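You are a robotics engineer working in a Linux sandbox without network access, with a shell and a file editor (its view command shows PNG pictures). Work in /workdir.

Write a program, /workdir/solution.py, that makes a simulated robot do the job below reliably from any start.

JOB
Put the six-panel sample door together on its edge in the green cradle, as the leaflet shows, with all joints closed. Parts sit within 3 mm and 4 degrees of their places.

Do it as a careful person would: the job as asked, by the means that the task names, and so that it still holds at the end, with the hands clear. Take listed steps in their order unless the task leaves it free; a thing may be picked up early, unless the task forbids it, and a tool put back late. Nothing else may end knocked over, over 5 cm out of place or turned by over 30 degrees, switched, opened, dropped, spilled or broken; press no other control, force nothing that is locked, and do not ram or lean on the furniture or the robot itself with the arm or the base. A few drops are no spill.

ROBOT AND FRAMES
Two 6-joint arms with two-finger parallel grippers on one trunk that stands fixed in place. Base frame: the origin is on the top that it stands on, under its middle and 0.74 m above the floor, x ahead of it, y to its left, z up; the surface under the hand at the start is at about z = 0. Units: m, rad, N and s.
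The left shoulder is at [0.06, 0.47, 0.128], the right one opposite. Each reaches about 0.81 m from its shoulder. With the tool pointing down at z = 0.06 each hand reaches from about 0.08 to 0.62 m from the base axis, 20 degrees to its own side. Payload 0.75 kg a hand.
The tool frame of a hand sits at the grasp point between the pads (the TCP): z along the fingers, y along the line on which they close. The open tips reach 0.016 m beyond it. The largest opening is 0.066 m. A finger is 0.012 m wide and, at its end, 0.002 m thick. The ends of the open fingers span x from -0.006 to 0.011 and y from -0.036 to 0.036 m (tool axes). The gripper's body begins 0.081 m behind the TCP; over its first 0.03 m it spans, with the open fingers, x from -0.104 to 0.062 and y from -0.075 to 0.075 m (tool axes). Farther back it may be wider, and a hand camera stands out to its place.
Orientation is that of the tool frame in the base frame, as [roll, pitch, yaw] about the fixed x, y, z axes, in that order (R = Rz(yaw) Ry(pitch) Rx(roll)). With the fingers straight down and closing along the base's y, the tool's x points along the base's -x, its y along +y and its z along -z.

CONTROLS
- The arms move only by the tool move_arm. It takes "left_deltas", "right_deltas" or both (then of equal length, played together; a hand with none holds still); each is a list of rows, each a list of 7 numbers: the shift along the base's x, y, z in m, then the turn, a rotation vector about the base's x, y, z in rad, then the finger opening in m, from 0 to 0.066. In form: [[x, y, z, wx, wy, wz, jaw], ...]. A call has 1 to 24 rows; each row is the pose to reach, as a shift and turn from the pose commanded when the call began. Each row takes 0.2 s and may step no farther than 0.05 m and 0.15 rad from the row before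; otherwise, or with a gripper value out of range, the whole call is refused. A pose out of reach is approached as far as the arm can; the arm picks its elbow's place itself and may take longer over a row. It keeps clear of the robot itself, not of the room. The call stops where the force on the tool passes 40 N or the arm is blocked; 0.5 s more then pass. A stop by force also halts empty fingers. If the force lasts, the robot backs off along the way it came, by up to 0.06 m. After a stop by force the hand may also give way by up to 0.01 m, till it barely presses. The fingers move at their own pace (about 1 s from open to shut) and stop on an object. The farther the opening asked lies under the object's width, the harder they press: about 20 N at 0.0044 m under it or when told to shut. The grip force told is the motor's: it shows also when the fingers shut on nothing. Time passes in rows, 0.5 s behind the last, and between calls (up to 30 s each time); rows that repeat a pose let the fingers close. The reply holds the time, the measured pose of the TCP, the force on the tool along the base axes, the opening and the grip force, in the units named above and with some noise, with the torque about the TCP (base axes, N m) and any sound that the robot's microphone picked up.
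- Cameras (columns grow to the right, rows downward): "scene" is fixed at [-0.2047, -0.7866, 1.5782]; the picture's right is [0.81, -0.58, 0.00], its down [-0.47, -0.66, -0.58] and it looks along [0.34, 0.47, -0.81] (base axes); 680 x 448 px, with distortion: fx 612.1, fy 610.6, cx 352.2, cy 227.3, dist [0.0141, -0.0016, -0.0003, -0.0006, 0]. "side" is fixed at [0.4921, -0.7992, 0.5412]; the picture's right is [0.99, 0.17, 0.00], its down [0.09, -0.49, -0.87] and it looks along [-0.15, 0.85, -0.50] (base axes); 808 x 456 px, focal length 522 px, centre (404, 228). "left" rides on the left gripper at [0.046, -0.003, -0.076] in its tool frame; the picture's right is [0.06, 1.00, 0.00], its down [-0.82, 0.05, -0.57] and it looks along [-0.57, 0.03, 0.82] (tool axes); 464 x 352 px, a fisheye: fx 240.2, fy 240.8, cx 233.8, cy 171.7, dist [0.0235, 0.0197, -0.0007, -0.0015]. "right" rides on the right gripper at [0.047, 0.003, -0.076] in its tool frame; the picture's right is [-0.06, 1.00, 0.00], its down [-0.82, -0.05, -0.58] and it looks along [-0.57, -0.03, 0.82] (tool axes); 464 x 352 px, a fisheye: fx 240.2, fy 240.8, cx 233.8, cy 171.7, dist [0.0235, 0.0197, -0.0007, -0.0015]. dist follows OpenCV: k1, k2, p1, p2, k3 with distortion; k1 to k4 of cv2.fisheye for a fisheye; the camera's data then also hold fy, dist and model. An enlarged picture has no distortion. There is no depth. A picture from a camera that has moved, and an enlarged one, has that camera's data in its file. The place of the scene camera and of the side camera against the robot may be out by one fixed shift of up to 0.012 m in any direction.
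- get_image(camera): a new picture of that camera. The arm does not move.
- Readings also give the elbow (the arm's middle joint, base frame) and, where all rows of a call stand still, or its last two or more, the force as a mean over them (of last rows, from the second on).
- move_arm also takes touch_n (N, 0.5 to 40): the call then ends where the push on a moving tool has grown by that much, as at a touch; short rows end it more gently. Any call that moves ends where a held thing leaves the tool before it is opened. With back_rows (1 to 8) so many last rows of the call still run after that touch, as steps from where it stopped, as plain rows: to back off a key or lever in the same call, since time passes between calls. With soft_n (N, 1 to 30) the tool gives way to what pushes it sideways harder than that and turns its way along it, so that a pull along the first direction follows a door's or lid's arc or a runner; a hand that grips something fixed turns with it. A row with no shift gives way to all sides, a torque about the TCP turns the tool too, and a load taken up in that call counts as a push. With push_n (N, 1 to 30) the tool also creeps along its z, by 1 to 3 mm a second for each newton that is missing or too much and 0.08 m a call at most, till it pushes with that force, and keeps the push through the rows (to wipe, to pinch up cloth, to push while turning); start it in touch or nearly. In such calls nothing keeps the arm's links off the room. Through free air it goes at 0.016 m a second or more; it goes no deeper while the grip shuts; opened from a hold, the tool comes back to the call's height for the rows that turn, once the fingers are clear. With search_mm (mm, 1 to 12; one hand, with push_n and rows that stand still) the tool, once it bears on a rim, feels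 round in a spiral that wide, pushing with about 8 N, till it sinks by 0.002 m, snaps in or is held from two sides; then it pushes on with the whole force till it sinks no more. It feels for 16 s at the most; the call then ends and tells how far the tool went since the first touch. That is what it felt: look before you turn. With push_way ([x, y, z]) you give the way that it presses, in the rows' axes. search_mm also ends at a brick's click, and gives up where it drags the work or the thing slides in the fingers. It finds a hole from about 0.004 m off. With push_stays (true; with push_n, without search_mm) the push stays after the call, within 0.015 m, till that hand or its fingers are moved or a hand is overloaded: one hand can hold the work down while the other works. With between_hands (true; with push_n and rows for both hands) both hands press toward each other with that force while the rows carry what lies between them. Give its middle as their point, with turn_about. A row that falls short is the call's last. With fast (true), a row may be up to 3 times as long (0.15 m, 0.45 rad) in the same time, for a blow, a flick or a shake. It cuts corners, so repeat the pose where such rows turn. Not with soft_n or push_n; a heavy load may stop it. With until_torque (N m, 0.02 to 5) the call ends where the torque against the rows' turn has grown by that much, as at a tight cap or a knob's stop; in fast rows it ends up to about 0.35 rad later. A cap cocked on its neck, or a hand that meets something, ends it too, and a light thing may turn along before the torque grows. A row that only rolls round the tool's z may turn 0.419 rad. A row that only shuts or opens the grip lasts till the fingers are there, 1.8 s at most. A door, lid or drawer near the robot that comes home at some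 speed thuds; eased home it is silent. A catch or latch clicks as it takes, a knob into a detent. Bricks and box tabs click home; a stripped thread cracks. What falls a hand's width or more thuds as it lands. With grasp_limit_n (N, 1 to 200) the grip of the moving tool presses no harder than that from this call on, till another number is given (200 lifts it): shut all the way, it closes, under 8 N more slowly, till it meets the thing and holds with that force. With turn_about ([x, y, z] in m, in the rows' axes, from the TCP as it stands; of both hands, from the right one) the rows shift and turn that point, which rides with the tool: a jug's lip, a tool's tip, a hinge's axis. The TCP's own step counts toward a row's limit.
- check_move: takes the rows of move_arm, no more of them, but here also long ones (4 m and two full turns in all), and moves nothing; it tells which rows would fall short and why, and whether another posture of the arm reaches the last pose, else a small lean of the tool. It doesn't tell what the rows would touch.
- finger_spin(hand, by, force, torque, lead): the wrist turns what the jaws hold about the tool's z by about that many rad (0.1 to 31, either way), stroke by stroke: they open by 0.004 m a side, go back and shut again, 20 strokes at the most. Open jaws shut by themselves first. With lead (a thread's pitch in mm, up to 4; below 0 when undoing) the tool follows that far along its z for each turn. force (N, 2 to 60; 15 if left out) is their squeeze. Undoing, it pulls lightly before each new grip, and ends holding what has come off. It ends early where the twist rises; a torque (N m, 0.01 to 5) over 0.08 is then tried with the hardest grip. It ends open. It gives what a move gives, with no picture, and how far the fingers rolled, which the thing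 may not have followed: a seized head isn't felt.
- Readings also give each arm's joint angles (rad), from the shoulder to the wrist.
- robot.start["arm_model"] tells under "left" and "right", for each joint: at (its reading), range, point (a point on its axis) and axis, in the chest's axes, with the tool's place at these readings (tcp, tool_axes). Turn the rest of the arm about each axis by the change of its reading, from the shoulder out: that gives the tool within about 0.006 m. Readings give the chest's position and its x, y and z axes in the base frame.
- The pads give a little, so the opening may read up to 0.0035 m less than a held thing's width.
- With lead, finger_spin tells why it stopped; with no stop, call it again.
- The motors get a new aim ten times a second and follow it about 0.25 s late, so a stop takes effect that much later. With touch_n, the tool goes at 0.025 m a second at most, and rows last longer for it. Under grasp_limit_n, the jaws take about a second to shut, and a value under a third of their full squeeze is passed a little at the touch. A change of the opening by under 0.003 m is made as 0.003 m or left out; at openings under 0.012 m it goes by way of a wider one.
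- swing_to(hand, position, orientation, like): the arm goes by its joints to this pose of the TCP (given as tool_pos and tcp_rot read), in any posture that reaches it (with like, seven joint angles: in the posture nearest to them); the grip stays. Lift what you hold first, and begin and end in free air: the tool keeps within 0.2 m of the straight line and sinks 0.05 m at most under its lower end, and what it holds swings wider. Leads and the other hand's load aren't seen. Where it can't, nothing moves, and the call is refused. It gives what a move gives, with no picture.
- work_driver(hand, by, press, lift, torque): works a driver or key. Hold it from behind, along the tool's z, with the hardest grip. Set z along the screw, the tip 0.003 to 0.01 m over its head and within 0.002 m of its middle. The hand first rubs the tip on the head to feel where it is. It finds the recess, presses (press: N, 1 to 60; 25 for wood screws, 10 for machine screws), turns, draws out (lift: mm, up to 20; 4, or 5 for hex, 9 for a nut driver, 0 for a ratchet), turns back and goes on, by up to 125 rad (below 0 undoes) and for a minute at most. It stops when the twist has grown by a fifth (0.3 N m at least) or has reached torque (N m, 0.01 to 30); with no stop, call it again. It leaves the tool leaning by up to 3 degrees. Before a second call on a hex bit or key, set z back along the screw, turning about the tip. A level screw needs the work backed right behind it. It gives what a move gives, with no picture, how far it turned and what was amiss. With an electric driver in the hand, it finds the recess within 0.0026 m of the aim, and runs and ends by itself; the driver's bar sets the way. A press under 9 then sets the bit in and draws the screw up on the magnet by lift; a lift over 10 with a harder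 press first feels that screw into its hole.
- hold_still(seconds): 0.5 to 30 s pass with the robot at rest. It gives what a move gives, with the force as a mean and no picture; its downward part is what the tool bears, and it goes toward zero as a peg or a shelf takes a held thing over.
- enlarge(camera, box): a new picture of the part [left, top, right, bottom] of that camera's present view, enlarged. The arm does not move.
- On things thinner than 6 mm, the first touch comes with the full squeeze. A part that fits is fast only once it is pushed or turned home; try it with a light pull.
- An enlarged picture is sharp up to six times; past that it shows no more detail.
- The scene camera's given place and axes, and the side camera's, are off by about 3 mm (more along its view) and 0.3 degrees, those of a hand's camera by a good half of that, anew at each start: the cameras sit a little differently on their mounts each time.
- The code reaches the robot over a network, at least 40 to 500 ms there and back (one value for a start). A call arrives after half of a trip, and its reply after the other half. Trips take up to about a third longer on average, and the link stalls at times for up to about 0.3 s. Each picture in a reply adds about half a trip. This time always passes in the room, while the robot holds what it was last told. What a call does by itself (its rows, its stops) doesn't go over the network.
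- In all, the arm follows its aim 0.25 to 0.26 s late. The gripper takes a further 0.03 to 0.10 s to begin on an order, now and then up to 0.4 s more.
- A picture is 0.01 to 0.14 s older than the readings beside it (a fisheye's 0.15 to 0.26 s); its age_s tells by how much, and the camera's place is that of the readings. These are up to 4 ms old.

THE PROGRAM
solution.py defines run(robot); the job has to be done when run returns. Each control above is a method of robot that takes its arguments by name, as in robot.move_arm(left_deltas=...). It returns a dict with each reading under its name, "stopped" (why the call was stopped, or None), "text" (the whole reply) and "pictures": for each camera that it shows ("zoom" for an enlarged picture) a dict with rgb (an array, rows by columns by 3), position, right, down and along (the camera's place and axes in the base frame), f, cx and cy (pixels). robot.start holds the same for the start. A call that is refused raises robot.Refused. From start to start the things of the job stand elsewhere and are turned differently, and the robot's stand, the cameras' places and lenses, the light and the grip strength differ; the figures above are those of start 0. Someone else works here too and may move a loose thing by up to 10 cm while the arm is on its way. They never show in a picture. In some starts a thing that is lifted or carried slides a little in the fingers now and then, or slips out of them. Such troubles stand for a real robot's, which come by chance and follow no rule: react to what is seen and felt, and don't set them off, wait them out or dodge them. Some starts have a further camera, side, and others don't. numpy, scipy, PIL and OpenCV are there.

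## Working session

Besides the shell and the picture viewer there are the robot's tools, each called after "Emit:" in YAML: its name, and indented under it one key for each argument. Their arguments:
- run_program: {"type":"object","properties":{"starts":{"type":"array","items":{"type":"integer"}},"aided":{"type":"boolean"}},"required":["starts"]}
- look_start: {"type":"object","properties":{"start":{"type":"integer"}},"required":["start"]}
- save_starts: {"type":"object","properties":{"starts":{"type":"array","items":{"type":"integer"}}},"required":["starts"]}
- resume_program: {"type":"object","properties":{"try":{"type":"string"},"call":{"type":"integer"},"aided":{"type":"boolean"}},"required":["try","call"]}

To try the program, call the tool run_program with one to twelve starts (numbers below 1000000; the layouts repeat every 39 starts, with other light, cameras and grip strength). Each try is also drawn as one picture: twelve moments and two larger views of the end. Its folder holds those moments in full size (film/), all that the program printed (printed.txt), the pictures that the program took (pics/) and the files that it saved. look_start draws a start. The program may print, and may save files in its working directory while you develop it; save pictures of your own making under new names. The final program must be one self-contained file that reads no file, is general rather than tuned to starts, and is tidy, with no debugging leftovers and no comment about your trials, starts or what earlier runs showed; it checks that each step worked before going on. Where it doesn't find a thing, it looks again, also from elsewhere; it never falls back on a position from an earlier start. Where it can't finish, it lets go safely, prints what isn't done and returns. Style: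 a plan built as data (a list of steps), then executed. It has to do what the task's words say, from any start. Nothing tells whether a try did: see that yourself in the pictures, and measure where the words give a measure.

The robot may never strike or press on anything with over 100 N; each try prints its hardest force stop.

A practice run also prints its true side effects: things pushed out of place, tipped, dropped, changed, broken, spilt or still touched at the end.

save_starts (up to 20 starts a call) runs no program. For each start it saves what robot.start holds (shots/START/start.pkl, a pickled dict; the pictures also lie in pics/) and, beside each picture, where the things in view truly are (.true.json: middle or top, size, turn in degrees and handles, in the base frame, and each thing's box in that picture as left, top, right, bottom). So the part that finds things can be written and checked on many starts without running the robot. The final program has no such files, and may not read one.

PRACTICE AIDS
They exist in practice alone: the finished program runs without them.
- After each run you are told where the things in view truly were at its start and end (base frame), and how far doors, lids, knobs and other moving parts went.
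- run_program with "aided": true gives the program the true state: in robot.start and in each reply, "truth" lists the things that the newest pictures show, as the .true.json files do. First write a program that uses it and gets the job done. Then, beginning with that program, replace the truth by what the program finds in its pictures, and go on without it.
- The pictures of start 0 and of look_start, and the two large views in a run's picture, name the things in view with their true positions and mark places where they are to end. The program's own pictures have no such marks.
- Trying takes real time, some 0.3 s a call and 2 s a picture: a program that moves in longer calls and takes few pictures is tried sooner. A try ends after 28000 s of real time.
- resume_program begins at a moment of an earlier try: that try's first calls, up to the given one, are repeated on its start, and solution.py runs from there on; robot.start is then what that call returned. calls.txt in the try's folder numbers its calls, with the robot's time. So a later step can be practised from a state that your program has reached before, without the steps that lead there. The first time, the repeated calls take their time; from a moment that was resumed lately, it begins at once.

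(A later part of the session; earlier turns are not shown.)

```bash
cd /workdir; cat src/20_kin.py src/30_edges.py
```

```text
# ---------------------------------------------------------------- kinematics

JOINTS = [0, 1, 3, 4, 5, 6]          # the third of the seven readings is no joint
JOINT_AXES = np.array([EZ, EY, EY, EZ, EY, EZ])     # with the arm stretched upward


def joint_motions(axes, points, angles):
    """How each link has moved when the joints have turned by these angles (any leading axes)."""
    angles = np.asarray(angles)
    frame, frames = np.eye(4), []
    for i, (axis, point) in enumerate(zip(axes, points)):
        k, angle = skew(axis), angles[..., i, None, None]
        step = np.broadcast_to(np.eye(4), angles.shape[:-1] + (4, 4)).copy()
        step[..., :3, :3] += np.sin(angle) * k + (1 - np.cos(angle)) * (k @ k)
        step[..., :3, 3] = point - step[..., :3, :3] @ point
        frame = frame @ step
        frames.append(frame)
    return frames


class Chain:
    """One arm as its motors know it: waist, shoulder and elbow in a plane, then a spherical wrist."""

    def __init__(self, start, hand):
        model = start["arm_model"][hand]
        axes, points, at, self.range = (np.array(model[key])[JOINTS] for key in ("axis", "point", "at", "range"))
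        self.shoulder = points[1] + start["chest position"]
        upper = carry(joint_motions(unit(axes), points, -at)[1], points[2]) - points[1]
        self.upper, self.kink = np.hypot(upper[0], upper[2]), np.arctan2(upper[0], upper[2])
        self.fore, self.hand = np.linalg.norm([points[4] - points[2], model["tcp"] - points[4]], axis=1)
        elbow = self.shoulder + upper * [1, 0, 1]
        self.points = np.array([self.shoulder] * 2 + [elbow] + [elbow + self.fore * EZ] * 3)
        self.home = pose(self.points[-1] + self.hand * EZ)

    def links(self, angles):
        """The poses of the upper arm, the forearm and the tool."""
        motions = joint_motions(JOINT_AXES, self.points, angles)
        return motions[1] @ pose(self.shoulder), motions[2] @ pose(self.shoulder), motions[5] @ self.home

    def tool(self, angles):
        return self.links(angles)[2]

    def twists(self, angles):
        """Columns: each joint's twist about the base origin."""
        motions = np.array(joint_motions(JOINT_AXES, self.points, angles))
        axes = (motions[:, :3, :3] @ JOINT_AXES[..., None])[..., 0]
        points = (motions[:, :3, :3] @ self.points[..., None])[..., 0] + motions[:, :3, 3]
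        return np.vstack([np.cross(points, axes).T, axes.T])

    def solve(self, tools):
        """Joint angles for a stack of poses (elbow up, wrist bent forward), and the reach to spare in m."""
        tools = np.asarray(tools)
        wrist = tools[..., :3, 3] - self.hand * tools[..., :3, 2] - self.shoulder
        waist = np.arctan2(wrist[..., 1], wrist[..., 0])
        length = np.linalg.norm(wrist, axis=-1)
        lean = np.arctan2(np.hypot(wrist[..., 0], wrist[..., 1]), wrist[..., 2])
        a, b = self.upper, self.fore
        shoulder = lean - np.arccos(np.clip((a * a + length ** 2 - b * b) / (2 * a * length), -1, 1)) - self.kink
        pitch = lean + np.arccos(np.clip((b * b + length ** 2 - a * a) / (2 * b * length), -1, 1))
        cw, sw, cp, sp = np.cos(waist), np.sin(waist), np.cos(pitch), np.sin(pitch)
        forearm = np.stack([np.stack([cw * cp, sw * cp, -sp], -1), np.stack([-sw, cw, 0 * cw], -1),
                            np.stack([cw * sp, sw * sp, cp], -1)], -2)
        rest = forearm @ tools[..., :3, :3]
        return np.stack([waist, shoulder, pitch - shoulder, np.arctan2(rest[..., 1, 2], rest[..., 0, 2]),
                         np.arccos(np.clip(rest[..., 2, 2], -1, 1)),
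                         np.arctan2(rest[..., 2, 1], -rest[..., 2, 0])], -1), a + b - length

    def strain(self, angles, spare):
        """The cost of postures: it grows toward the ends of joints and reach and toward a straight wrist."""
        room = np.minimum(angles - self.range[:, 0], self.range[:, 1] - angles).min(-1)
        bend, roll = angles[..., 4], angles[..., 5]
        housing = 0.104 * np.maximum(-np.cos(roll), 0) + 0.026 * np.abs(np.sin(roll))   # stands out toward the forearm
        slack = np.stack([room - 0.08, (spare - 0.010) * 8, bend - 0.25,
                          np.pi / 2 + np.arctan2(0.05, housing) - np.arcsin(0.035 / np.hypot(0.05, housing)) - bend])
        return np.where(slack.min(0) > 0, np.exp(-np.maximum(slack, 0) / 0.2).sum(0), np.inf)


# ---------------------------------------------------------------- edges in pictures

# Rough colours; only the differences between them are used.
COLOURS = np.log([(130, 125, 135), (185, 130, 70), (105, 62, 45), (75, 115, 90),
                  (45, 42, 45), (215, 205, 208), (45, 43, 46)])
COLOUR_METRIC = np.eye(3) - 0.9 / 3     # brightness counts little: shadows change it
TABLE_TOP = 1.6 * MM                    # the table hides this much of what lies on it


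class Picture:
    """An enlarged picture, which has no distortion."""

    def __init__(self, hand, data):
        self.hand = hand
        self.frame = camera_frame(data)
        self.f, self.centre = data["f"], np.array([data["cx"], data["cy"]]) - 0.5
        self.rgb = cv2.GaussianBlur(data["rgb"].astype(np.float32), (0, 0), 0.8) + 4
        self.size = np.array(self.rgb.shape[1::-1])

    def project(self, local):
        return self.centre + self.f * local[..., :2] / local[..., 2:]

    def rays(self, pixels):
        return np.c_[(pixels - self.centre) / self.f, np.ones(len(pixels))]

    def colours(self, pixels):
        """The colours at a two-dimensional array of pixels; NaN outside the picture."""
        return cv2.remap(self.rgb, pixels.astype(np.float32), None, cv2.INTER_LINEAR,
                         borderMode=cv2.BORDER_CONSTANT, borderValue=(np.nan,) * 3)


def camera_frame(data):
    axes = Rotation.from_matrix(np.array([data["right"], data["down"], data["along"]]).T)
    return pose(data["position"], axes.as_matrix())


def lens_pixels(data, local):
    """Where points in a camera's axes lie in its plain, distorted picture."""
    radius = np.hypot(local[:, 0], local[:, 1]) + 1e-9
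    angle = np.minimum(np.arctan2(radius, local[:, 2]), 1.3)
    if data.get("model") == "fisheye":
        reach = angle * (1 + sum(k * angle ** (2 * i + 2) for i, k in enumerate(data["dist"])))
    else:
        reach = np.tan(angle)
    return np.array([data["cx"], data["cy"]]) + data["f"] * local[:, :2] * (reach / radius)[:, None]


def cast_scene(bodies, origin, rays):
    """For each ray the depth, body, material and normal of what it hits, the table if nothing else."""
    depth = np.where(rays[:, 2] < -1e-6, (TABLE_TOP - origin[2]) / np.minimum(rays[:, 2], -1e-6), 9.0)
    owner, material = np.full(len(rays), -1), np.full(len(rays), TABLE)
    normal = np.tile(EZ, (len(rays), 1))
    for index, (shape, frame) in enumerate(bodies):
        far, plane = shape.cast(carry(inverse(frame), origin), rays @ frame[:3, :3])
        hit = far < depth
        depth[hit], owner[hit], material[hit] = far[hit], index, shape.material[plane[hit]]
        normal[hit] = shape.planes[plane[hit], :3] @ frame[:3, :3].T
    return depth, owner, material, normal


def edge_points(picture, camera, shape, frame, spacing):
    """Points (camera axes) along the edges that face the camera, their way in the picture, and their edge."""
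    eye = carry(inverse(frame), camera[:3, 3])
    which = np.flatnonzero((shape.sides[..., :3] @ eye + shape.sides[..., 3] > 0).any(1))
    ends = carry(inverse(camera), np.maximum(carry(frame, shape.edges[which]), [-9, -9, TABLE_TOP]))
    low, high = (3 - picture.centre) / picture.f, (picture.size - 4 - picture.centre) / picture.f
    walls = np.array([[1, 0, -low[0]], [0, 1, -low[1]], [-1, 0, high[0]], [0, -1, high[1]], [0, 0, 1]])
    a, b = np.moveaxis(ends @ walls.T - [0, 0, 0, 0, 0.03], 1, 0)
    cut = a / (a - b + 1e-15)
    t0, t1 = np.where(a < 0, np.where(b > a, cut, 2), 0).max(1), np.where(b < 0, np.where(b < a, cut, -1), 1).min(1)
    keep = t0 < t1
    start, step = ends[keep, 0], ends[keep, 1] - ends[keep, 0]
    first, last = start + t0[keep, None] * step, start + t1[keep, None] * step
    run = picture.project(last) - picture.project(first)
    count = (np.linalg.norm(run, axis=1) / spacing + 0.3).astype(int)
    edge = np.repeat(np.arange(len(count)), count)
    share = ((np.arange(len(edge)) - (np.cumsum(count) - count)[edge] + 0.5) / count[edge])[:, None]
    near, far = (1 - share) / first[edge, 2:], share / last[edge, 2:]
    return (near * first[edge] + far * last[edge]) / (near + far), unit(run)[edge], which[keep][edge]


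class Edges:
    """Points on the edges that a camera should see of some bodies, and what it does see near them."""

    def __init__(self, picture, camera, bodies, wanted, spacing=9):
        found = [edge_points(picture, camera, *bodies[i], spacing) for i in wanted]
        local, along, edge = (np.concatenate(column) for column in zip(*found))
        body = np.repeat(wanted, [len(points) for points, _, _ in found])
        pixel, across, depth = picture.project(local), along @ [[0, 1], [-1, 0]], local[:, 2]

        def beside(chosen, pixels):
            aside = np.vstack([pixel[chosen] - pixels * across[chosen], pixel[chosen] + pixels * across[chosen]])
            hits = cast_scene(bodies, camera[:3, 3], picture.rays(aside) @ camera[:3, :3].T)
            return [np.array(np.split(column, 2)) for column in hits]

        far, owner, material, normal = beside(slice(None), 1.2)
        slack = 0.5 * MM + 5 * depth / picture.f
        mixed = material[0] != material[1]
        crease = ((normal[0] * normal[1]).sum(1) < 0.6) | (np.abs(far[0] - far[1]) > 2 * slack)
        keep = ((far > depth - slack).all(0) & ((owner == body) & (far < depth + slack)).any(0)
                & (material != ROBOT).all(0) & (mixed | crease))
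        _, _, outer_material, outer_normal = beside(keep, 4.5)      # an edge close to another is no use
        alone = ((outer_normal * normal[:, keep]).sum(2) > 0.6).all(0) | mixed[keep]
        keep[keep] = alone & (outer_material == material[:, keep]).all(0)
        self.picture, self.body, self.edge = picture, body[keep], (body * 1000 + edge)[keep]
        self.pixel, self.along, self.across = pixel[keep], along[keep], across[keep]
        self.depth, self.mixed, self.material = depth[keep], mixed[keep], material[:, keep]
        self.points = carry(camera, local[keep])
        slant = (self.across * local[keep, :2]).sum(1) / self.depth
        gain = np.c_[self.across, -slant] * (picture.f / self.depth)[:, None] @ camera[:3, :3].T
        self.rows = np.c_[gain, np.cross(self.points, gain)]    # pixels across the edge per twist

    def seek(self, reach, most=6):
        """Notes the likeliest steps of colour within reach pixels across each edge point."""
        half = int(reach.max()) + 4
        offsets = np.arange(-half, half + 1)
        line = self.pixel[:, None] + offsets[:, None] * self.across[:, None]
        profile = np.mean([self.picture.colours(line + t * self.along[:, None]) for t in (-3, -1, 1, 3)], axis=0)
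        level = (profile[:, :-6] + profile[:, 6:] + profile[:, 3:-3]) / 3
        step = np.nan_to_num((profile[:, 4:-2] - profile[:, 2:-4]) / level) * 1.6
        expected = COLOURS[self.material[1]] - COLOURS[self.material[0]]
        expected = expected @ COLOUR_METRIC / ((expected @ COLOUR_METRIC * expected).sum(1, keepdims=True) + 1e-9)
        shade = np.abs(step.mean(2))
        tint = np.linalg.norm(step - step.mean(2, keepdims=True), axis=2)
        response = np.where(self.mixed[:, None], (step * expected[:, None]).sum(2) / 0.5,
                            np.maximum(shade - 0.8 * tint, 0.3 * shade) / 0.12)
        before, here, after = response[:, :-2], response[:, 1:-1], response[:, 2:]
        place = offsets[4:-4] + (before - after) / (2 * np.minimum(before - 2 * here + after, -1e-6))
        strength = np.where((here >= before) & (here > after) & (np.abs(place) < reach[:, None] + 1), here, 0)
        best = np.argsort(-strength * np.exp(-(offsets[4:-4] / reach[:, None]) ** 2), axis=1)[:, :most]
        strength = np.clip((np.take_along_axis(strength, best, 1) - 0.2) / 0.8, 0, 1)
        self.strength = strength * np.where(self.mixed, 1, 0.4)[:, None]
        self.place = np.where(strength > 0, np.take_along_axis(place, best, 1), 0)
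        self.blur = np.hypot(0.7, 0.12 * MM * self.picture.f / self.depth)

    def matches(self, shift, width):
        """How well each noted step agrees with the edges shifted by so many pixels."""
        return self.strength * np.exp(-0.5 * ((self.place - shift[..., None]) / width[:, None]) ** 2)

    def score(self, shift, width):
        return 0.25 * np.log1p(self.matches(shift, width).sum(-1) / 0.08).sum(-1)


def guess_widely(edges, gain, offset, random, count=400, keep=5):
    """Likely values of u ~ N(0, 1) where the edges shift by offset + gain @ u, from a particle filter."""
    u, weight = np.zeros((count, gain.shape[1])), np.ones(count)
    cov = np.eye(gain.shape[1])
    merit = edges.strength.max(1) ** 2 / (0.3 + edges.strength.sum(1))
    for _ in range(60):
        doubt = (gain @ cov * gain).sum(1)
        choice = merit * np.log1p(doubt / edges.blur ** 2) * (doubt > 2 * edges.blur ** 2)
        if choice.sum() < 1e-6:
            break
        i = random.choice(len(choice), p=choice / choice.sum())
        merit[i] = 0
        variance = doubt[i] + edges.blur[i] ** 2
        misses = edges.place[i] - (offset[i] + u @ gain[i])[:, None]
        odds = np.c_[edges.strength[i] * np.exp(-0.5 * misses ** 2 / variance) / np.sqrt(variance),
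                     np.full(count, 0.1 / max(np.sqrt(variance), 5))].cumsum(1)
        misses = np.c_[misses, random.normal(size=count) * np.sqrt(variance)]
        picked = (odds < random.random((count, 1)) * odds[:, -1:]).sum(1)
        kalman = cov @ gain[i] / variance
        u += misses[np.arange(count), picked][:, None] * kalman
        cov -= np.outer(kalman, kalman) * variance
        weight *= odds[:, -1] / odds[:, -1].mean()
        if weight.sum() ** 2 < 0.3 * count * (weight ** 2).sum():
            u, weight = u[random.choice(count, count, p=weight / weight.sum())], np.ones(count)
    u = np.unique(u, axis=0)
    scores = edges.score(offset + u @ gain.T, 2 * edges.blur) - 0.5 * (u ** 2).sum(1)
    return u[np.argsort(-scores)[:keep]]


def settle(edges, gain, offset, u, widths, use=True):
    """Refines u on the nearest steps. Also gives the information won and how well each point matched."""
    _, edge = np.unique(edges.edge, return_inverse=True)
    for width in widths:
        match = edges.matches(offset + gain @ u, edges.blur * width)
        share = match / (match.sum(1, keepdims=True) + 0.05)
        matched = share.sum(1)
        aim = (share * edges.place).sum(1) / (matched + 1e-9)
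        crowd = np.maximum(1, np.bincount(edge, matched)[edge] / 3)     # points of one edge err together
        weight = use * matched / crowd / (edges.blur * np.sqrt(width)) ** 2
        information = np.eye(len(u)) + gain.T * weight @ gain
        u = np.linalg.solve(information, gain.T @ (weight * (aim - offset)))
    return u, information, matched
```

```bash
cd /workdir; cat src/40_belief.py src/50_arm.py
```

```text
# ---------------------------------------------------------------- what is believed

class Thing:
    """Its frame is in the base frame or, while a hand holds it, in that hand's tool frame."""

    def __init__(self, kind, frame, rows):
        self.kind, self.shape, self.frame, self.rows = kind, SHAPES[kind], frame, rows
        self.holder = None
        self.place = None       # its place in the door, once it is there
        self.groove_seen = False
        self.support = 1.0      # the share of its edges that the last good view of it showed


class Belief:
    """A Kalman filter over the errors of both arms and the poses of all things.

    An arm has 24 errors: of its joints, its foot, its camera's mount, and a wobble of the tool that
    is forgotten as the arm moves on. A thing's error is a small shift and turn in its own axes.
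    """
    OFFSETS, FOOT, WOBBLE, MOUNT = range(4)
    PRIOR = np.array([np.array([1.5, 0.8, 0.8, 3.5, 2.0, 1.5]) * DEG, spread(4, 0.4),
                      spread(0.6, 0.15), spread(2, 0.2)])

    def __init__(self, start):
        self.chain = {hand: Chain(start, hand) for hand in HANDS}
        self.errors = np.zeros((len(HANDS), 4, 6))
        self.cov = np.diag(np.tile(self.PRIOR.ravel(), len(HANDS)) ** 2)
        self.things, self.angles, self.opening = [], {}, {}
        self.corner = np.array([0.74, 0.58, 0])     # of the walls; the nearest it can be, until it is seen
        self.random = np.random.default_rng(0)
        self.mount = {hand: inverse(read_tool(start, hand)) @ camera_frame(start["pictures"][hand]) for hand in HANDS}
        for hand in HANDS:
            self.angles[hand] = self.chain[hand].solve(read_tool(start, hand))[0]
            self.opening[hand] = start[hand + "_gripper_width"]

    # -- the arms

    @staticmethod
    def rows(hand, group):
        first = 24 * HANDS.index(hand) + 6 * group
        return slice(first, first + 6)

    def error(self, hand, group):
        return self.errors[HANDS.index(hand), group]

    def foot(self, hand):
        shoulder = pose(self.chain[hand].shoulder)
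        return shoulder @ nudge(self.error(hand, self.FOOT)) @ inverse(shoulder)

    def links(self, hand, angles=None):
        """Where the upper arm, the forearm and the tool truly are at these readings."""
        angles = self.angles[hand] if angles is None else angles
        upper, fore, tool = self.chain[hand].links(angles + self.error(hand, self.OFFSETS))
        foot = self.foot(hand)
        return foot @ upper, foot @ fore, foot @ tool @ nudge(self.error(hand, self.WOBBLE))

    def tool(self, hand, angles=None):
        return self.links(hand, angles)[2]

    def lens(self, hand):
        return self.mount[hand] @ nudge(self.error(hand, self.MOUNT))

    def camera(self, hand):
        return self.tool(hand) @ self.lens(hand)

    def solve(self, hand, tools):
        """The readings at which the tool truly has these poses, and the strain of those postures."""
        chain = self.chain[hand]
        angles, spare = chain.solve(inverse(self.foot(hand)) @ tools @ inverse(nudge(self.error(hand, self.WOBBLE))))
        angles = angles - self.error(hand, self.OFFSETS)
        return angles, chain.strain(angles, spare)

    def tool_gain(self, hand):
        """The tool's twist about the base origin for each error."""
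        chain, gain = self.chain[hand], np.zeros((6, len(self.cov)))
        gain[:, self.rows(hand, self.OFFSETS)] = chain.twists(self.angles[hand] + self.error(hand, self.OFFSETS))
        gain[:, self.rows(hand, self.FOOT)] = adjoint(pose(chain.shoulder))
        gain[:, self.rows(hand, self.WOBBLE)] = adjoint(self.tool(hand))
        return gain

    def camera_gain(self, hand):
        gain = self.tool_gain(hand)
        gain[:, self.rows(hand, self.MOUNT)] = adjoint(self.camera(hand))
        return gain

    def note_tool(self, hand, read):
        """Takes in a new reading of the tool's pose."""
        angles = self.chain[hand].solve(read)[0]
        kept = np.exp(-np.linalg.norm(angles - self.angles[hand]) / 0.6)
        rows = self.rows(hand, self.WOBBLE)
        self.error(hand, self.WOBBLE)[:] *= kept
        self.cov[rows] *= kept
        self.cov[:, rows] *= kept
        self.loosen(rows, self.PRIOR[self.WOBBLE] * np.sqrt(1 - kept ** 2))
        self.angles[hand] = angles

    def set_arms(self, angles, opening):
        for hand in HANDS:
            self.note_tool(hand, self.chain[hand].tool(angles[hand]))
        self.opening = dict(opening)

    def robot_bodies(self, hand, own_view):
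        upper, fore, tool = self.links(hand)
        fingers = [(FINGER, tool @ frame) for frame in finger_frames(self.opening[hand])]
        return fingers + [(PALM, tool), (UPPER_ARM, upper), (FOREARM, fore)] + ([] if own_view else [(LENS, tool)])

    # -- the things

    def add(self, kind, frame, doubt):
        thing = Thing(kind, frame, slice(len(self.cov), len(self.cov) + 6))
        self.cov = np.pad(self.cov, (0, 6))
        self.things.append(thing)
        self.loosen_thing(thing, doubt)
        return thing

    def remove(self, thing):
        self.cov = np.delete(np.delete(self.cov, thing.rows, 0), thing.rows, 1)
        self.things.remove(thing)
        for index, other in enumerate(self.things):
            first = self.errors.size + 6 * index
            other.rows = slice(first, first + 6)

    def frame(self, thing):
        return self.tool(thing.holder) @ thing.frame if thing.holder else thing.frame

    def gain(self, thing):
        gain = self.tool_gain(thing.holder) if thing.holder else np.zeros((6, len(self.cov)))
        gain[:, thing.rows] = adjoint(self.frame(thing))
        return gain

    def held_by(self, hand):
        return next((thing for thing in self.things if thing.holder == hand), None)

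    def hand_to(self, thing, holder):
        """From now on the thing goes with this hand, or stays where it is if there is none."""
        frame, gain = self.frame(thing), self.gain(thing)
        change = np.eye(len(self.cov))
        change[thing.rows] = adjoint(inverse(frame)) @ (gain - self.tool_gain(holder) if holder else gain)
        self.cov = change @ self.cov @ change.T
        thing.holder, thing.frame = holder, inverse(self.tool(holder)) @ frame if holder else frame

    def turn_over(self, thing, half_turn):
        change = np.eye(len(self.cov))
        change[thing.rows, thing.rows] = adjoint(inverse(half_turn))
        self.cov = change @ self.cov @ change.T
        thing.frame = thing.frame @ half_turn

    def loosen(self, rows, doubt):
        self.cov[rows, rows] += np.diag(doubt ** 2)

    def loosen_thing(self, thing, doubt, about=None):
        """The thing may have moved by this much in the axes of a frame: the base's at its middle, if none is given."""
        frame = self.frame(thing)
        gain = adjoint(inverse(frame) @ (pose(frame[:3, 3]) if about is None else about)) * doubt
        self.cov[thing.rows, thing.rows] += gain @ gain.T

    def apply(self, change):
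        self.errors = self.errors + change[:self.errors.size].reshape(self.errors.shape)
        for thing in self.things:
            thing.frame = thing.frame @ nudge(change[thing.rows])

    def measure(self, gain, miss, doubt):
        """Takes in that gain @ errors = miss, to within doubt."""
        kalman = self.cov @ gain.T @ np.linalg.inv(gain @ self.cov @ gain.T + np.diag(doubt ** 2))
        self.apply(kalman @ miss)
        self.cov = self.cov - kalman @ gain @ self.cov

    def fix(self, thing, frame, doubt, on=None):
        """Takes in that a thing has this pose, to within doubt in that pose's axes, and moves with another."""
        gain = adjoint(inverse(frame)) @ (self.gain(thing) - (0 if on is None else on))
        self.measure(gain, -gap(inverse(frame) @ self.frame(thing), np.eye(4)), doubt)

    def copy(self):
        twin = copy.copy(self)
        twin.errors, twin.cov, twin.things = self.errors.copy(), self.cov.copy(), list(map(copy.copy, self.things))
        twin.angles, twin.opening = dict(self.angles), dict(self.opening)
        return twin

    # -- pictures

    def bodies(self, viewer):
        robot = [body for hand in HANDS for body in self.robot_bodies(hand, hand == viewer)]
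        return [(thing.shape, self.frame(thing)) for thing in self.things] + robot

    def edges(self, picture, root, wanted):
        """The edges that a picture should show, and by how many pixels each error in root's columns shifts them."""
        edges = Edges(picture, self.camera(picture.hand), self.bodies(picture.hand), wanted)
        gain, eye = np.zeros((len(edges.body), root.shape[1])), self.camera_gain(picture.hand)
        for index in np.unique(edges.body):
            chosen = edges.body == index
            gain[chosen] = edges.rows[chosen] @ ((self.gain(self.things[index]) - eye) @ root)
        return edges, gain

    def fit(self, picture, wanted):
        """The errors that fit a picture best, their covariance, the fit's score and each thing's support."""
        root = np.linalg.cholesky(self.cov + 1e-13 * np.eye(len(self.cov)))
        u, left_out = np.zeros(len(root)), []
        for attempt in range(3):
            trial = self.copy()
            trial.apply(root @ u)
            edges, gain = trial.edges(picture, root, wanted)
            if len(gain) < 8:
                return None
            offset, doubt, before = -gain @ u, np.linalg.norm(gain, axis=1), gain @ u
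            edges.seek(np.clip(3 * doubt, 6, 110 if attempt == 0 else 12))
            starts = [u]
            if attempt == 0 and np.percentile(doubt / edges.blur, 90) > 2:
                sizes, ways = np.linalg.eigh(gain.T @ gain)
                ways = ways[:, sizes > 1]
                starts += list(guess_widely(edges, gain @ ways, offset, self.random) @ ways.T)
            use = ~np.isin(edges.body, left_out)
            fits = [settle(edges, gain, offset, start, (4, 3, 2, 1.5, 1.5), use) for start in starts]
            scores = [edges.score(offset + gain @ fit[0], 1.5 * edges.blur) - 0.5 * fit[0] @ fit[0] for fit in fits]
            u, information, matched = fits[int(np.argmax(scores))]
            support = {index: matched[chosen].mean() for index in np.unique(edges.body)
                       if (chosen := edges.mixed & (edges.body == index)).sum() >= 10}
            poor = [index for index, share in support.items() if share < 0.35]
            if poor == left_out and np.abs(gain @ u - before).max() < 3:
                break
            left_out = poor
        return Fit(root @ u, root @ np.linalg.solve(information, root.T), max(scores), support, edges, matched)

    def see(self, picture):
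        """Takes in a picture. Gives the support of each thing that it should show well."""
        fit = self.fit(picture, range(len(self.things))) if self.things else None
        if fit is None:
            return {}
        if max(fit.support.values(), default=0) > 0.45:
            self.apply(fit.change)
            self.cov = fit.cov
        for index, share in fit.support.items():
            self.things[index].support = share
        return {self.things[index]: share for index, share in fit.support.items()}


@dataclass
class Fit:
    change: np.ndarray
    cov: np.ndarray
    score: float
    support: dict
    edges: Edges
    matched: np.ndarray


def read_tool(reply, hand):
    return pose(reply[hand + "_tool_pos"], Rotation.from_euler("xyz", reply[hand + "_tcp_rot"]).as_matrix())


# ---------------------------------------------------------------- moving an arm

PLAY = np.array([4.0, 9.5, 5.5, 2.5, 1.2, 3.5]) * 1e-3      # friction stops a joint this far short of its aim
USUAL_SAG = np.array([0, -10, -9, 0, -2, 0]) * 1e-3
STIFFNESS = np.array([43, 265, 227, 10.4, 37, 10.4])        # N m per rad
WIDE = 0.066
WHOLE_VIEW = (72, 10, 392, 260)


class Arm:
    """Moves one arm by its readings, making up for sag and friction, and takes its camera's pictures."""

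    def __init__(self, robot, belief, hand):
        self.robot, self.belief, self.hand, self.chain = robot, belief, hand, belief.chain[hand]
        self.sag = USUAL_SAG            # how far each joint has to be aimed beyond its place to bear the weight
        self.command = self.chain.tool(self.angles + self.sag)
        self.jaw = WIDE
        self.fisheye = {key: value for key, value in robot.start["pictures"][hand].items() if key != "rgb"}

    @property
    def angles(self):
        return self.belief.angles[self.hand]

    @property
    def tool(self):
        return self.belief.tool(self.hand)

    @property
    def opening(self):
        return self.belief.opening[self.hand]

    def send(self, aims, **options):
        """Plays rows of commanded tool poses. Tells why the robot stopped, if it did."""
        for first in range(0, len(aims), 24):
            rows = [[*map(float, gap(aim, self.command)), float(self.jaw)] for aim in aims[first:first + 24]]
            reply = self.robot.move_arm(**{self.hand + "_deltas": rows}, **options)
            self.command = aims[first + len(rows) - 1]
            self.belief.note_tool(self.hand, read_tool(reply, self.hand))
            self.belief.opening[self.hand] = reply[self.hand + "_gripper_width"]
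            if reply["stopped"]:
                self.command = read_tool(reply, self.hand)
                if "held thing" in reply["stopped"] and self.belief.held_by(self.hand):
                    raise Lost(self.belief.held_by(self.hand))
                return reply["stopped"]
        return None

    def follow(self, path, pace=1.0, free=True, extra=0.0, **options):
        """Drives the readings through these joint angles. In free air the sag is learnt from where they end."""
        start = self.angles
        path = np.vstack([start, path])
        way = np.sign(np.diff(path, axis=0)) * np.minimum(np.abs(path[1:] - start) / 1.2e-3, 1)
        aims = path + self.sag + np.vstack([way[:1], way]) * PLAY + extra
        if pace < 1:        # take up the play first, so that all joints start together
            rows = np.vstack([self.paced(np.array([self.chain.solve(self.command)[0], aims[0]]), 1)[:-1],
                              self.paced(aims, pace)])
        else:
            rows = self.paced(np.vstack([self.chain.solve(self.command)[0], aims[1:]]), pace)
        stopped = self.send(self.chain.tool(rows), **options)
        if free and not stopped:
            lag, gone = aims[-1] - self.angles, self.angles - start
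            seen = np.where(gone * way[-1] > 1.5e-3, lag - way[-1] * PLAY, np.clip(self.sag, lag - PLAY, lag + PLAY))
            self.sag = self.sag + np.clip(seen - self.sag, -0.012, 0.012) * (0.9 if np.abs(gone).max() > 0.1 else 0.6)
        return stopped

    def pressing(self, point, force):
        """How far the joints have to be aimed beyond their places for the tool to press like this."""
        twists = self.chain.twists(self.angles + self.belief.error(self.hand, Belief.OFFSETS))
        return twists.T @ np.r_[force, np.cross(point, force)] / STIFFNESS

    def paced(self, aims, pace):
        """Rows along a path of joint angles, with a gentle start and end."""
        fine = np.vstack([np.linspace(a, b, 6)[1:] for a, b in zip(aims, aims[1:])] + [aims[-1:]])
        fine = np.vstack([aims[:1], fine])
        tools = self.chain.tool(fine)
        turns = Rotation.from_matrix(tools[1:, :3, :3] @ tools[:-1, :3, :3].transpose(0, 2, 1)).magnitude()
        steps = np.max([np.linalg.norm(np.diff(tools[:, :3, 3], axis=0), axis=1) / 0.042, turns / 0.135,
                        np.abs(np.diff(fine, axis=0)).max(1) / 0.18], axis=0)
        along = np.r_[0, np.cumsum(steps / pace + 1e-9)]
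        count = int(np.ceil(along[-1] + 0.6))
        speed = np.ones(count)
        speed[[0, -1]] = 0.7
        marks = np.r_[np.cumsum(speed) / speed.sum(), 1] * along[-1]
        return np.array([np.interp(marks, along, column) for column in fine.T]).T

    def line(self, goal):
        """The readings along a straight line to a true pose of the tool."""
        start = self.tool
        way = gap(goal, start)
        count = 1 + int(max(np.linalg.norm(way[:3]) / 0.008, np.linalg.norm(way[3:]) / 0.05))
        return self.belief.solve(self.hand, np.array([moved(start, way * (i + 1) / count) for i in range(count)]))[0]

    def slide(self, goal, pace=0.4, **options):
        return self.follow(self.line(goal), pace, **options)

    def settle(self, goal, within, focus=np.eye(4), tries=3):
        """Brings a frame that rides with the tool to within these shifts and turns (base axes) of its goal."""
        for attempt in range(tries + 1):
            miss = gap(goal @ focus, self.tool @ focus) / within
            size = np.linalg.norm(miss)
            if size < 1 or attempt == tries:
                return size
            twists = self.chain.twists(self.angles + self.belief.error(self.hand, Belief.OFFSETS))
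            gain = adjoint(pose(-(self.tool @ focus)[:3, 3])) @ twists / within[:, None]
            reluctance = np.diag(PLAY / 5e-5 / size)        # sticky joints are moved least
            step = np.linalg.solve(gain.T @ gain + reluctance ** 2, gain.T @ miss)
            if self.follow([self.angles + step], 0.4):
                return np.inf

    def set_jaw(self, opening):
        self.jaw = float(np.clip(opening, 0, WIDE))
        return self.send([self.command])

    def picture(self, points=None):
        """A picture of the whole view, or enlarged on some points in the base frame."""
        box = WHOLE_VIEW
        if points is not None:
            pixels = lens_pixels(self.fisheye, carry(inverse(self.belief.camera(self.hand)), points))
            middle = np.clip((pixels.min(0) + pixels.max(0)) / 2, 40, [424, 312])
            half = np.clip(np.ptp(pixels, axis=0).max() / 2 + 8, 38, 150)
            box = np.clip(np.r_[middle - half, middle + half], 0, [464, 352] * 2)
        data = self.robot.enlarge(camera=self.hand, box=[int(edge) for edge in box])["pictures"]["zoom"]
        picture = Picture(self.hand, data)
        self.belief.note_tool(self.hand, picture.frame @ inverse(self.belief.mount[self.hand]))
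        return picture
```

```bash
cd /workdir; cat src/60_space.py src/70_search.py
```

```text
# ---------------------------------------------------------------- free space, routes and viewpoints

def other(hand):
    return HANDS[1 - HANDS.index(hand)]


class Space:
    """What one arm has to keep clear of."""

    def __init__(self, belief, hand, without=(), also=(), other_arm=True):
        self.belief, self.hand = belief, hand
        groups = [STAND, WALLS.at(pose(belief.corner)), *also]
        groups += [FOOT.at(pose(chain.shoulder)) for chain in belief.chain.values()]
        groups += [thing.shape.boxes.at(belief.frame(thing)) for thing in belief.things
                   if thing not in without and thing.holder != hand and (other_arm or not thing.holder)]
        if other_arm:
            groups.append(self.body(other(hand), belief.angles[other(hand)], belief.opening[other(hand)]))
        self.boxes = Boxes.join(groups)

    def body(self, hand, angles, opening, load=None):
        """An arm's boxes at some readings; the load's boxes are given in the tool's axes."""
        upper, fore, tool = self.belief.links(hand, angles)
        gripper = hand_boxes(opening) if load is None else Boxes.join([hand_boxes(opening), load])
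        return Boxes.join([UPPER_ARM.boxes.at(upper), FOREARM.boxes.at(fore), gripper.at(tool)])

    def clearance(self, angles, opening, load=None):
        return self.body(self.hand, angles, opening, load).clearance(self.boxes)

    def present(self, angles):
        """The clearance with the jaws and the load as they are now."""
        held = self.belief.held_by(self.hand)
        return self.clearance(angles, self.belief.opening[self.hand], held and held.shape.boxes.at(held.frame))

    def stopovers(self, ends):
        """Postures that a route may lead through: above its ends, drawn back from them, and at random."""
        belief, random = self.belief, self.belief.random
        inward = belief.chain[self.hand].shoulder * [1, 1, 0]
        tools = [shifted(tool, up * EZ + back * unit(inward - tool[:3, 3] * [1, 1, 0]) - out * tool[:3, 2])
                 for tool in belief.tool(self.hand, ends)
                 for up, back, out in itertools.product((0, 0.05, 0.11, 0.19), (0, 0.1), (0, 0.06))][1:]
        angles, strain = belief.solve(self.hand, np.array(tools))
        share = random.random((120, 6))
        scattered = share * ends[0] + (1 - share) * ends[1] + random.normal(0, 0.3, (120, 6)) - [0, 0.2, 0, 0, 0, 0]
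        angles = np.vstack([angles[np.isfinite(strain)], scattered])
        return angles[np.isfinite(belief.solve(self.hand, belief.tool(self.hand, angles))[1]) & (angles[:, 4] > 0.25)]

    def route(self, goal, margin=0.025):
        """Corners of a free way through joint space, from a road map whose edges are checked as needed."""
        ends = np.array([self.belief.angles[self.hand], goal])
        allowed = self.present(ends) - 1.5 * MM
        nodes = self.stopovers(ends)
        nodes = np.vstack([ends, nodes[self.present(nodes) > np.minimum(margin, allowed.max() + 0.01)]])
        lengths = np.linalg.norm((nodes[:, None] - nodes) * [1, 1, 1, 0.5, 0.6, 0.4], axis=2) + 0.2
        checked = set()
        for _ in range(400):
            far, before = dijkstra(lengths, indices=0, return_predecessors=True)
            if not np.isfinite(far[1]):
                break
            way = [1]
            while way[0]:
                way.insert(0, before[way[0]])
            for a, b in set(zip(way, way[1:])) - checked:
                path = np.linspace(nodes[a], nodes[b], 3 + int(np.abs(nodes[a] - nodes[b]).max() / 0.035))
                need = (allowed + 0.04 * np.linalg.norm(path[:, None] - ends, axis=2)).min(1)
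                if (self.present(path) < np.minimum(margin, need)).any():
                    lengths[a, b] = lengths[b, a] = np.inf
                    break
                checked.add((a, b))
            else:
                return nodes[way[1:]]
        if margin > 0.015:
            return self.route(goal, 0.012)
        raise NoWay(f"the {self.hand} arm has no free way")

    def viewpoints(self, points, way, within=25, far=(0.17, 0.30)):
        """Postures, the best first, in which the camera sees these points, looking about this way."""
        belief, random, count = self.belief, self.belief.random, 1500
        aside = random.normal(0, within * DEG, (count, 3))
        along = unit(unit(np.asarray(way, float)) + aside)
        distance = random.uniform(*far, count)
        side = unit(np.cross(along, random.normal(size=(count, 3))))
        tools = np.tile(np.eye(4), (count, 1, 1))
        tools[:, :3, :3] = np.stack([np.cross(side, along), side, along], axis=2) @ turn(12 * DEG * EY)
        lens = belief.lens(self.hand)[:3, 3]
        eyes = points.mean(0) - distance[:, None] * along
        tools[:, :3, 3] = eyes - tools[:, :3, :3] @ lens
        angles, cost = belief.solve(self.hand, tools)
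        cost += 0.5 * (aside ** 2).sum(1) / (within * DEG) ** 2 + 10 * distance
        cost += 0.4 * np.linalg.norm(angles - belief.angles[self.hand], axis=1)
        best = np.argsort(cost)[:min(200, np.isfinite(cost).sum())]
        best = best[self.present(angles[best]) > 0.028][:25] if len(best) else best
        bodies = [(thing.shape, belief.frame(thing)) for thing in belief.things]
        bodies += belief.robot_bodies(other(self.hand), False)
        for index in best:
            depth = cast_scene(bodies, eyes[index], points - eyes[index])[0]
            cost[index] += 6 * np.mean((1 - depth) * distance[index] > 0.025)
        return angles[best[np.argsort(cost[best])]]


# ---------------------------------------------------------------- finding things on the table

CELL = 3 * MM
MAP_X, MAP_Y = np.arange(-0.03, 0.86, CELL), np.arange(-0.70, 0.70, CELL)
HALF_TURNS = [np.eye(4), spin(EZ, 180), spin(EX, 180), spin(EY, 180)]
ALIKE = {"stile": HALF_TURNS[:2], "end rail": HALF_TURNS[::2]}      # turns that change nothing; all four if not listed
FLAT, UPRIGHT = [spin(EX, -90)], [np.eye(4)]
RESTING = {"stile": FLAT + UPRIGHT + [spin(EX, 180)], "rail": FLAT + [spin(EY, 90), spin(EY, -90)],
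           "muntin": UPRIGHT + FLAT, "panel": FLAT}


def family(kind):
    return kind.split()[-1]


def alike(kind):
    return ALIKE.get(kind, HALF_TURNS)


class View:
    """A picture kept with the readings that go with it, and what its colours suggest."""

    def __init__(self, belief, picture):
        self.picture, self.angles, self.opening = picture, dict(belief.angles), dict(belief.opening)
        logs = np.log(cv2.resize(picture.rgb, None, fx=0.5, fy=0.5, interpolation=cv2.INTER_AREA))
        self.lit = (logs.max(2) > np.log(62)).astype(np.float32)
        grey = (self.lit > 0) & (np.abs(logs[..., 0] - logs[..., 2]) < 0.35) & (logs[..., 1] < logs[..., ::2].mean(2))
        red, green, blue = np.moveaxis(logs - np.median(logs[grey] if grey.any() else logs[0], axis=0), 2, 0)
        glare = ramp(logs[..., 0], np.log(240), np.log(252))
        self.signs = {"wood": ramp(red - blue + 0.15 * glare, 0.3, 0.5) * ramp(red - green + 0.25 * glare, 0.06, 0.14),
                      "green": ramp(green - (red + blue) / 2, 0.13, 0.22),
                      "paper": ramp(red + 2 * (red - blue), 0.1, 0.4) * ramp(blue, -0.05, 0.05),
                      "wall": np.clip(green - (red + blue) / 2, 0, 0.1)}

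    def recall(self, belief):
        """Sets a belief's arms to where they were when the picture was taken."""
        belief.set_arms(self.angles, self.opening)
        return belief


def ramp(value, low, high):
    return np.clip((value - low) / (high - low), 0, 1)


class Search:
    """Finds what some views show and the belief does not hold yet."""

    def __init__(self, belief, views):
        self.belief, self.views = belief, views

    def review(self):
        """Takes all views in again."""
        angles, opening = dict(self.belief.angles), self.belief.opening
        for view in self.views:
            view.recall(self.belief).see(view.picture)
        self.belief.set_arms(angles, opening)

    def chart(self, sign, height):
        """A map of how much the views show a sign at some height where no known body hides the spot."""
        cells = np.stack([*np.meshgrid(MAP_X, MAP_Y, indexing="ij"), np.full((len(MAP_X), len(MAP_Y)), height)], 2)
        total, weight = np.zeros((2, *cells.shape[:2]))
        for view in self.views:
            then, picture = view.recall(self.belief.copy()), view.picture
            camera = then.camera(picture.hand)
            pixels = np.stack(np.meshgrid(*[np.arange(2, size, 5) for size in picture.size]), 2)
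            rays = picture.rays(pixels.reshape(-1, 2)) @ camera[:3, :3].T
            bare = cast_scene(then.bodies(picture.hand), camera[:3, 3], rays)[1].reshape(pixels.shape[:2]) < 0
            bare = cv2.resize(cv2.erode(bare.astype(np.float32), np.ones((3, 3))), view.lit.shape[::-1]) * view.lit
            local = carry(inverse(camera), cells)
            local[..., 2] = np.maximum(local[..., 2], 1e-4)
            where = np.clip(picture.project(local) / 2 - 0.25, -9, 999).astype(np.float32)
            worth = cv2.remap(bare, where, None, cv2.INTER_LINEAR)
            worth *= (camera[2, 3] * 0.3 / ((cells - camera[:3, 3]) ** 2).sum(2)) ** 2
            total += worth * cv2.remap(view.signs[sign], where, None, cv2.INTER_LINEAR)
            weight += worth
        return (total / (weight + 0.01)).astype(np.float32), weight

    @staticmethod
    def match(chart, inside, around, yaws):
        """The best place for boxes inside which a map is high and around which it is low: (score, pose)."""
        reach = int(np.linalg.norm(np.abs(around.frames[:, :2, 3]) + around.half.max(1)[:, None], axis=1).max() / CELL) + 2
        best = (-1.0, np.eye(4))
        for yaw in yaws:
            masks = np.zeros((2, 2 * reach + 1, 2 * reach + 1), np.uint8)
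            for mask, boxes in zip(masks, (inside, around)):
                for frame, half in zip(boxes.frames, boxes.half):
                    corners = carry(spin(EZ, yaw) @ frame, block(*half))[:, 1::-1] / CELL + reach
                    cv2.fillConvexPoly(mask, cv2.convexHull(np.round(corners * 16).astype(np.int32)), 1, shift=4)
            masks[1][masks[0] > 0] = 0
            scores = cv2.filter2D(chart, -1, masks[0] / masks[0].sum() - masks[1] / masks[1].sum(),
                                  borderType=cv2.BORDER_CONSTANT)
            i, j = np.unravel_index(scores.argmax(), scores.shape)
            if scores[i, j] > best[0]:
                best = (scores[i, j], pose([MAP_X[i], MAP_Y[j], 0]) @ spin(EZ, yaw))
        return best

    def footprint(self, chart, kind, resting=np.eye(4), step=5):
        """The best match of a kind of thing that rests on the table this way up: (score, pose)."""
        shape = SHAPES[kind]
        resting = shifted(resting, -carry(resting, shape.corners)[:, 2].min() * EZ)
        boxes = shape.boxes.at(resting)
        score, frame = self.match(chart, Boxes(boxes.frames, boxes.half + 2 * MM),
                                  Boxes(boxes.frames, boxes.half + 14 * MM), np.arange(0, 180, step))
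        return score, frame @ resting

    @staticmethod
    def wipe(chart, kind, frame):
        corners = carry(frame, SHAPES[kind].corners + np.sign(SHAPES[kind].corners) * 5 * MM)
        cells = np.round((corners[:, 1::-1] - [MAP_Y[0], MAP_X[0]]) / CELL).astype(np.int32)
        cv2.fillConvexPoly(chart, cv2.convexHull(cells), 0)

    def best_views(self, point, count):
        def size(view):
            camera = view.recall(self.belief.copy()).camera(view.picture.hand)
            local = carry(inverse(camera), point)
            share = view.picture.project(local) / view.picture.size
            inside = local[2] > 0 and 0.03 < share.min() and share.max() < 0.97
            return inside * (1 if share[1] < 0.5 else 0.6) / np.linalg.norm(local)
        return sorted(self.views, key=size, reverse=True)[:count]

    def choose(self, guesses, count=4):
        """Adds the guess that the views bear out best. A guess lists things as (kind, pose, doubt)."""
        views, best = self.best_views(guesses[0][0][1][:3, 3], count), None
        for guess in guesses:
            trial, evidence = self.belief.copy(), 0.0
            things = [trial.add(*entry) for entry in guess]
            wanted = [trial.things.index(thing) for thing in things]
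            for view in views:
                fit = view.recall(trial).fit(view.picture, wanted)
                if fit and max(fit.support.values(), default=0) > 0.4:
                    trial.apply(fit.change)
                    trial.cov = fit.cov
            for view in views:
                fit = view.recall(trial).fit(view.picture, wanted)
                evidence += fit.score - np.where(fit.edges.mixed, 0.25, 0.14).sum() if fit else 0
            if best is None or evidence > best[0]:
                best = (evidence, [(thing.kind, thing.frame, entry[2]) for thing, entry in zip(things, guess)])
        return [self.belief.add(*entry) for entry in best[1]] if best[0] > 0 else []

    def cradle(self):
        score, frame = self.footprint(self.chart("green", 0.012)[0], "cradle", step=3)
        if score > 0.2:
            if frame[1, 0] > 0:     # its x points to the right
                frame = frame @ spin(EZ, 180)
            self.belief.add("cradle", frame, spread((15, 15, 0.1), (0.03, 0.03, 4)))

    def leaflet(self):
        chart = self.chart("paper", 0.002)[0]
        score, frame = self.match(chart, Boxes.around([block(208, (0, 10), 1)]),
                                  Boxes.around([block(225, (-14, 10), 1)]), np.arange(-150, -29, 2))
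        if score > 0.2:
            self.belief.add("leaflet", frame @ pose([0, 0.097, 0]), spread((6, 10, 1), (1, 0.3, 1.5)))

    def walls(self):
        chart, weight = self.chart("wall", 0.0)
        for axis, marks, low in ((0, MAP_X, 0.72), (1, MAP_Y, 0.56)):
            profile = (chart * weight).sum(1 - axis) / (weight.sum(1 - axis) + 1e-6)
            rise = np.convolve(profile, [1] * 4 + [0] + [-1] * 4, "same") / 4 * (marks > low)
            if rise.max() > 0.01:
                self.belief.corner[axis] = marks[rise.argmax()] - 3 * MM

    def rests(self, chart):
        """Finds the panel rests and what stands in each of their slots."""
        def filled(frame, kinds):
            return [(kind, frame @ pose([0, slot * MM, 0.042]), spread((4, 4, 0.3), (2, 0.3, 3)))
                    for kind, slot in zip(kinds, SLOTS)] + [("rest", frame, spread((4, 4, 0.1), (0.1, 0.1, 3)))]

        while self.lacking(["rest"]):
            score, frame = self.footprint(chart, "rest")
            if score < 0.4:
                return
            self.wipe(chart, "rest", frame)
            self.choose([filled(frame @ spin(EZ, yaw), np.roll(["small panel", "large panel", "large panel"], small))
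                         for yaw in (0, 90) for small in range(3)])

    def parts(self, chart, kinds, any_way_up):
        """Finds the lacking parts of these kinds, which are much the same in size, and wipes them off the map."""
        untried = chart.copy()
        doubt = spread((4, 4, 5), (8, 8, 6)) if any_way_up else spread((3, 3, 0.1), (0.1, 0.1, 4))
        for _ in range(8):
            if not self.lacking(kinds):
                return
            found = [self.footprint(untried, kinds[0], resting, 2 if kinds[0] == "stile" else 6)
                     for resting in RESTING[family(kinds[0])][:None if any_way_up else 1]]
            best, place = max(found, key=lambda match: match[0])
            if best < 0.4:
                return
            for thing in self.choose([[(kind, frame, doubt)] for score, frame in found if score > 0.6 * best
                                      for kind in self.lacking(kinds)]):
                self.wipe(chart, thing.kind, thing.frame)
            self.wipe(untried, kinds[0], place)

    def lacking(self, kinds):
        return [kind for kind in kinds if sum(thing.kind == kind for thing in self.belief.things) < STOCK[kind]]

    def everything(self, any_way_up=False):
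        """Looks for all that is lacking, the large things first."""
        for kind, find in (("cradle", self.cradle), ("leaflet", self.leaflet)):
            if self.lacking([kind]):
                find()
                self.review()
        if self.lacking(["rest"]):
            self.rests(self.chart("wood", 0.011)[0])
        for group in ([["stile"], ["end rail", "middle rail"]],
                      [["large panel"], ["long muntin"], ["small panel"], ["short muntin"]]):
            if self.lacking(sum(group, [])):
                chart = self.chart("wood", 0.011)[0]
                for kinds in group:
                    self.parts(chart, kinds, any_way_up)
                self.review()
        return self.lacking(STOCK)


STOCK = {"cradle": 1, "leaflet": 1, "rest": 2, "stile": 2, "end rail": 2, "middle rail": 2,
         "long muntin": 2, "short muntin": 1, "large panel": 4, "small panel": 2}
```

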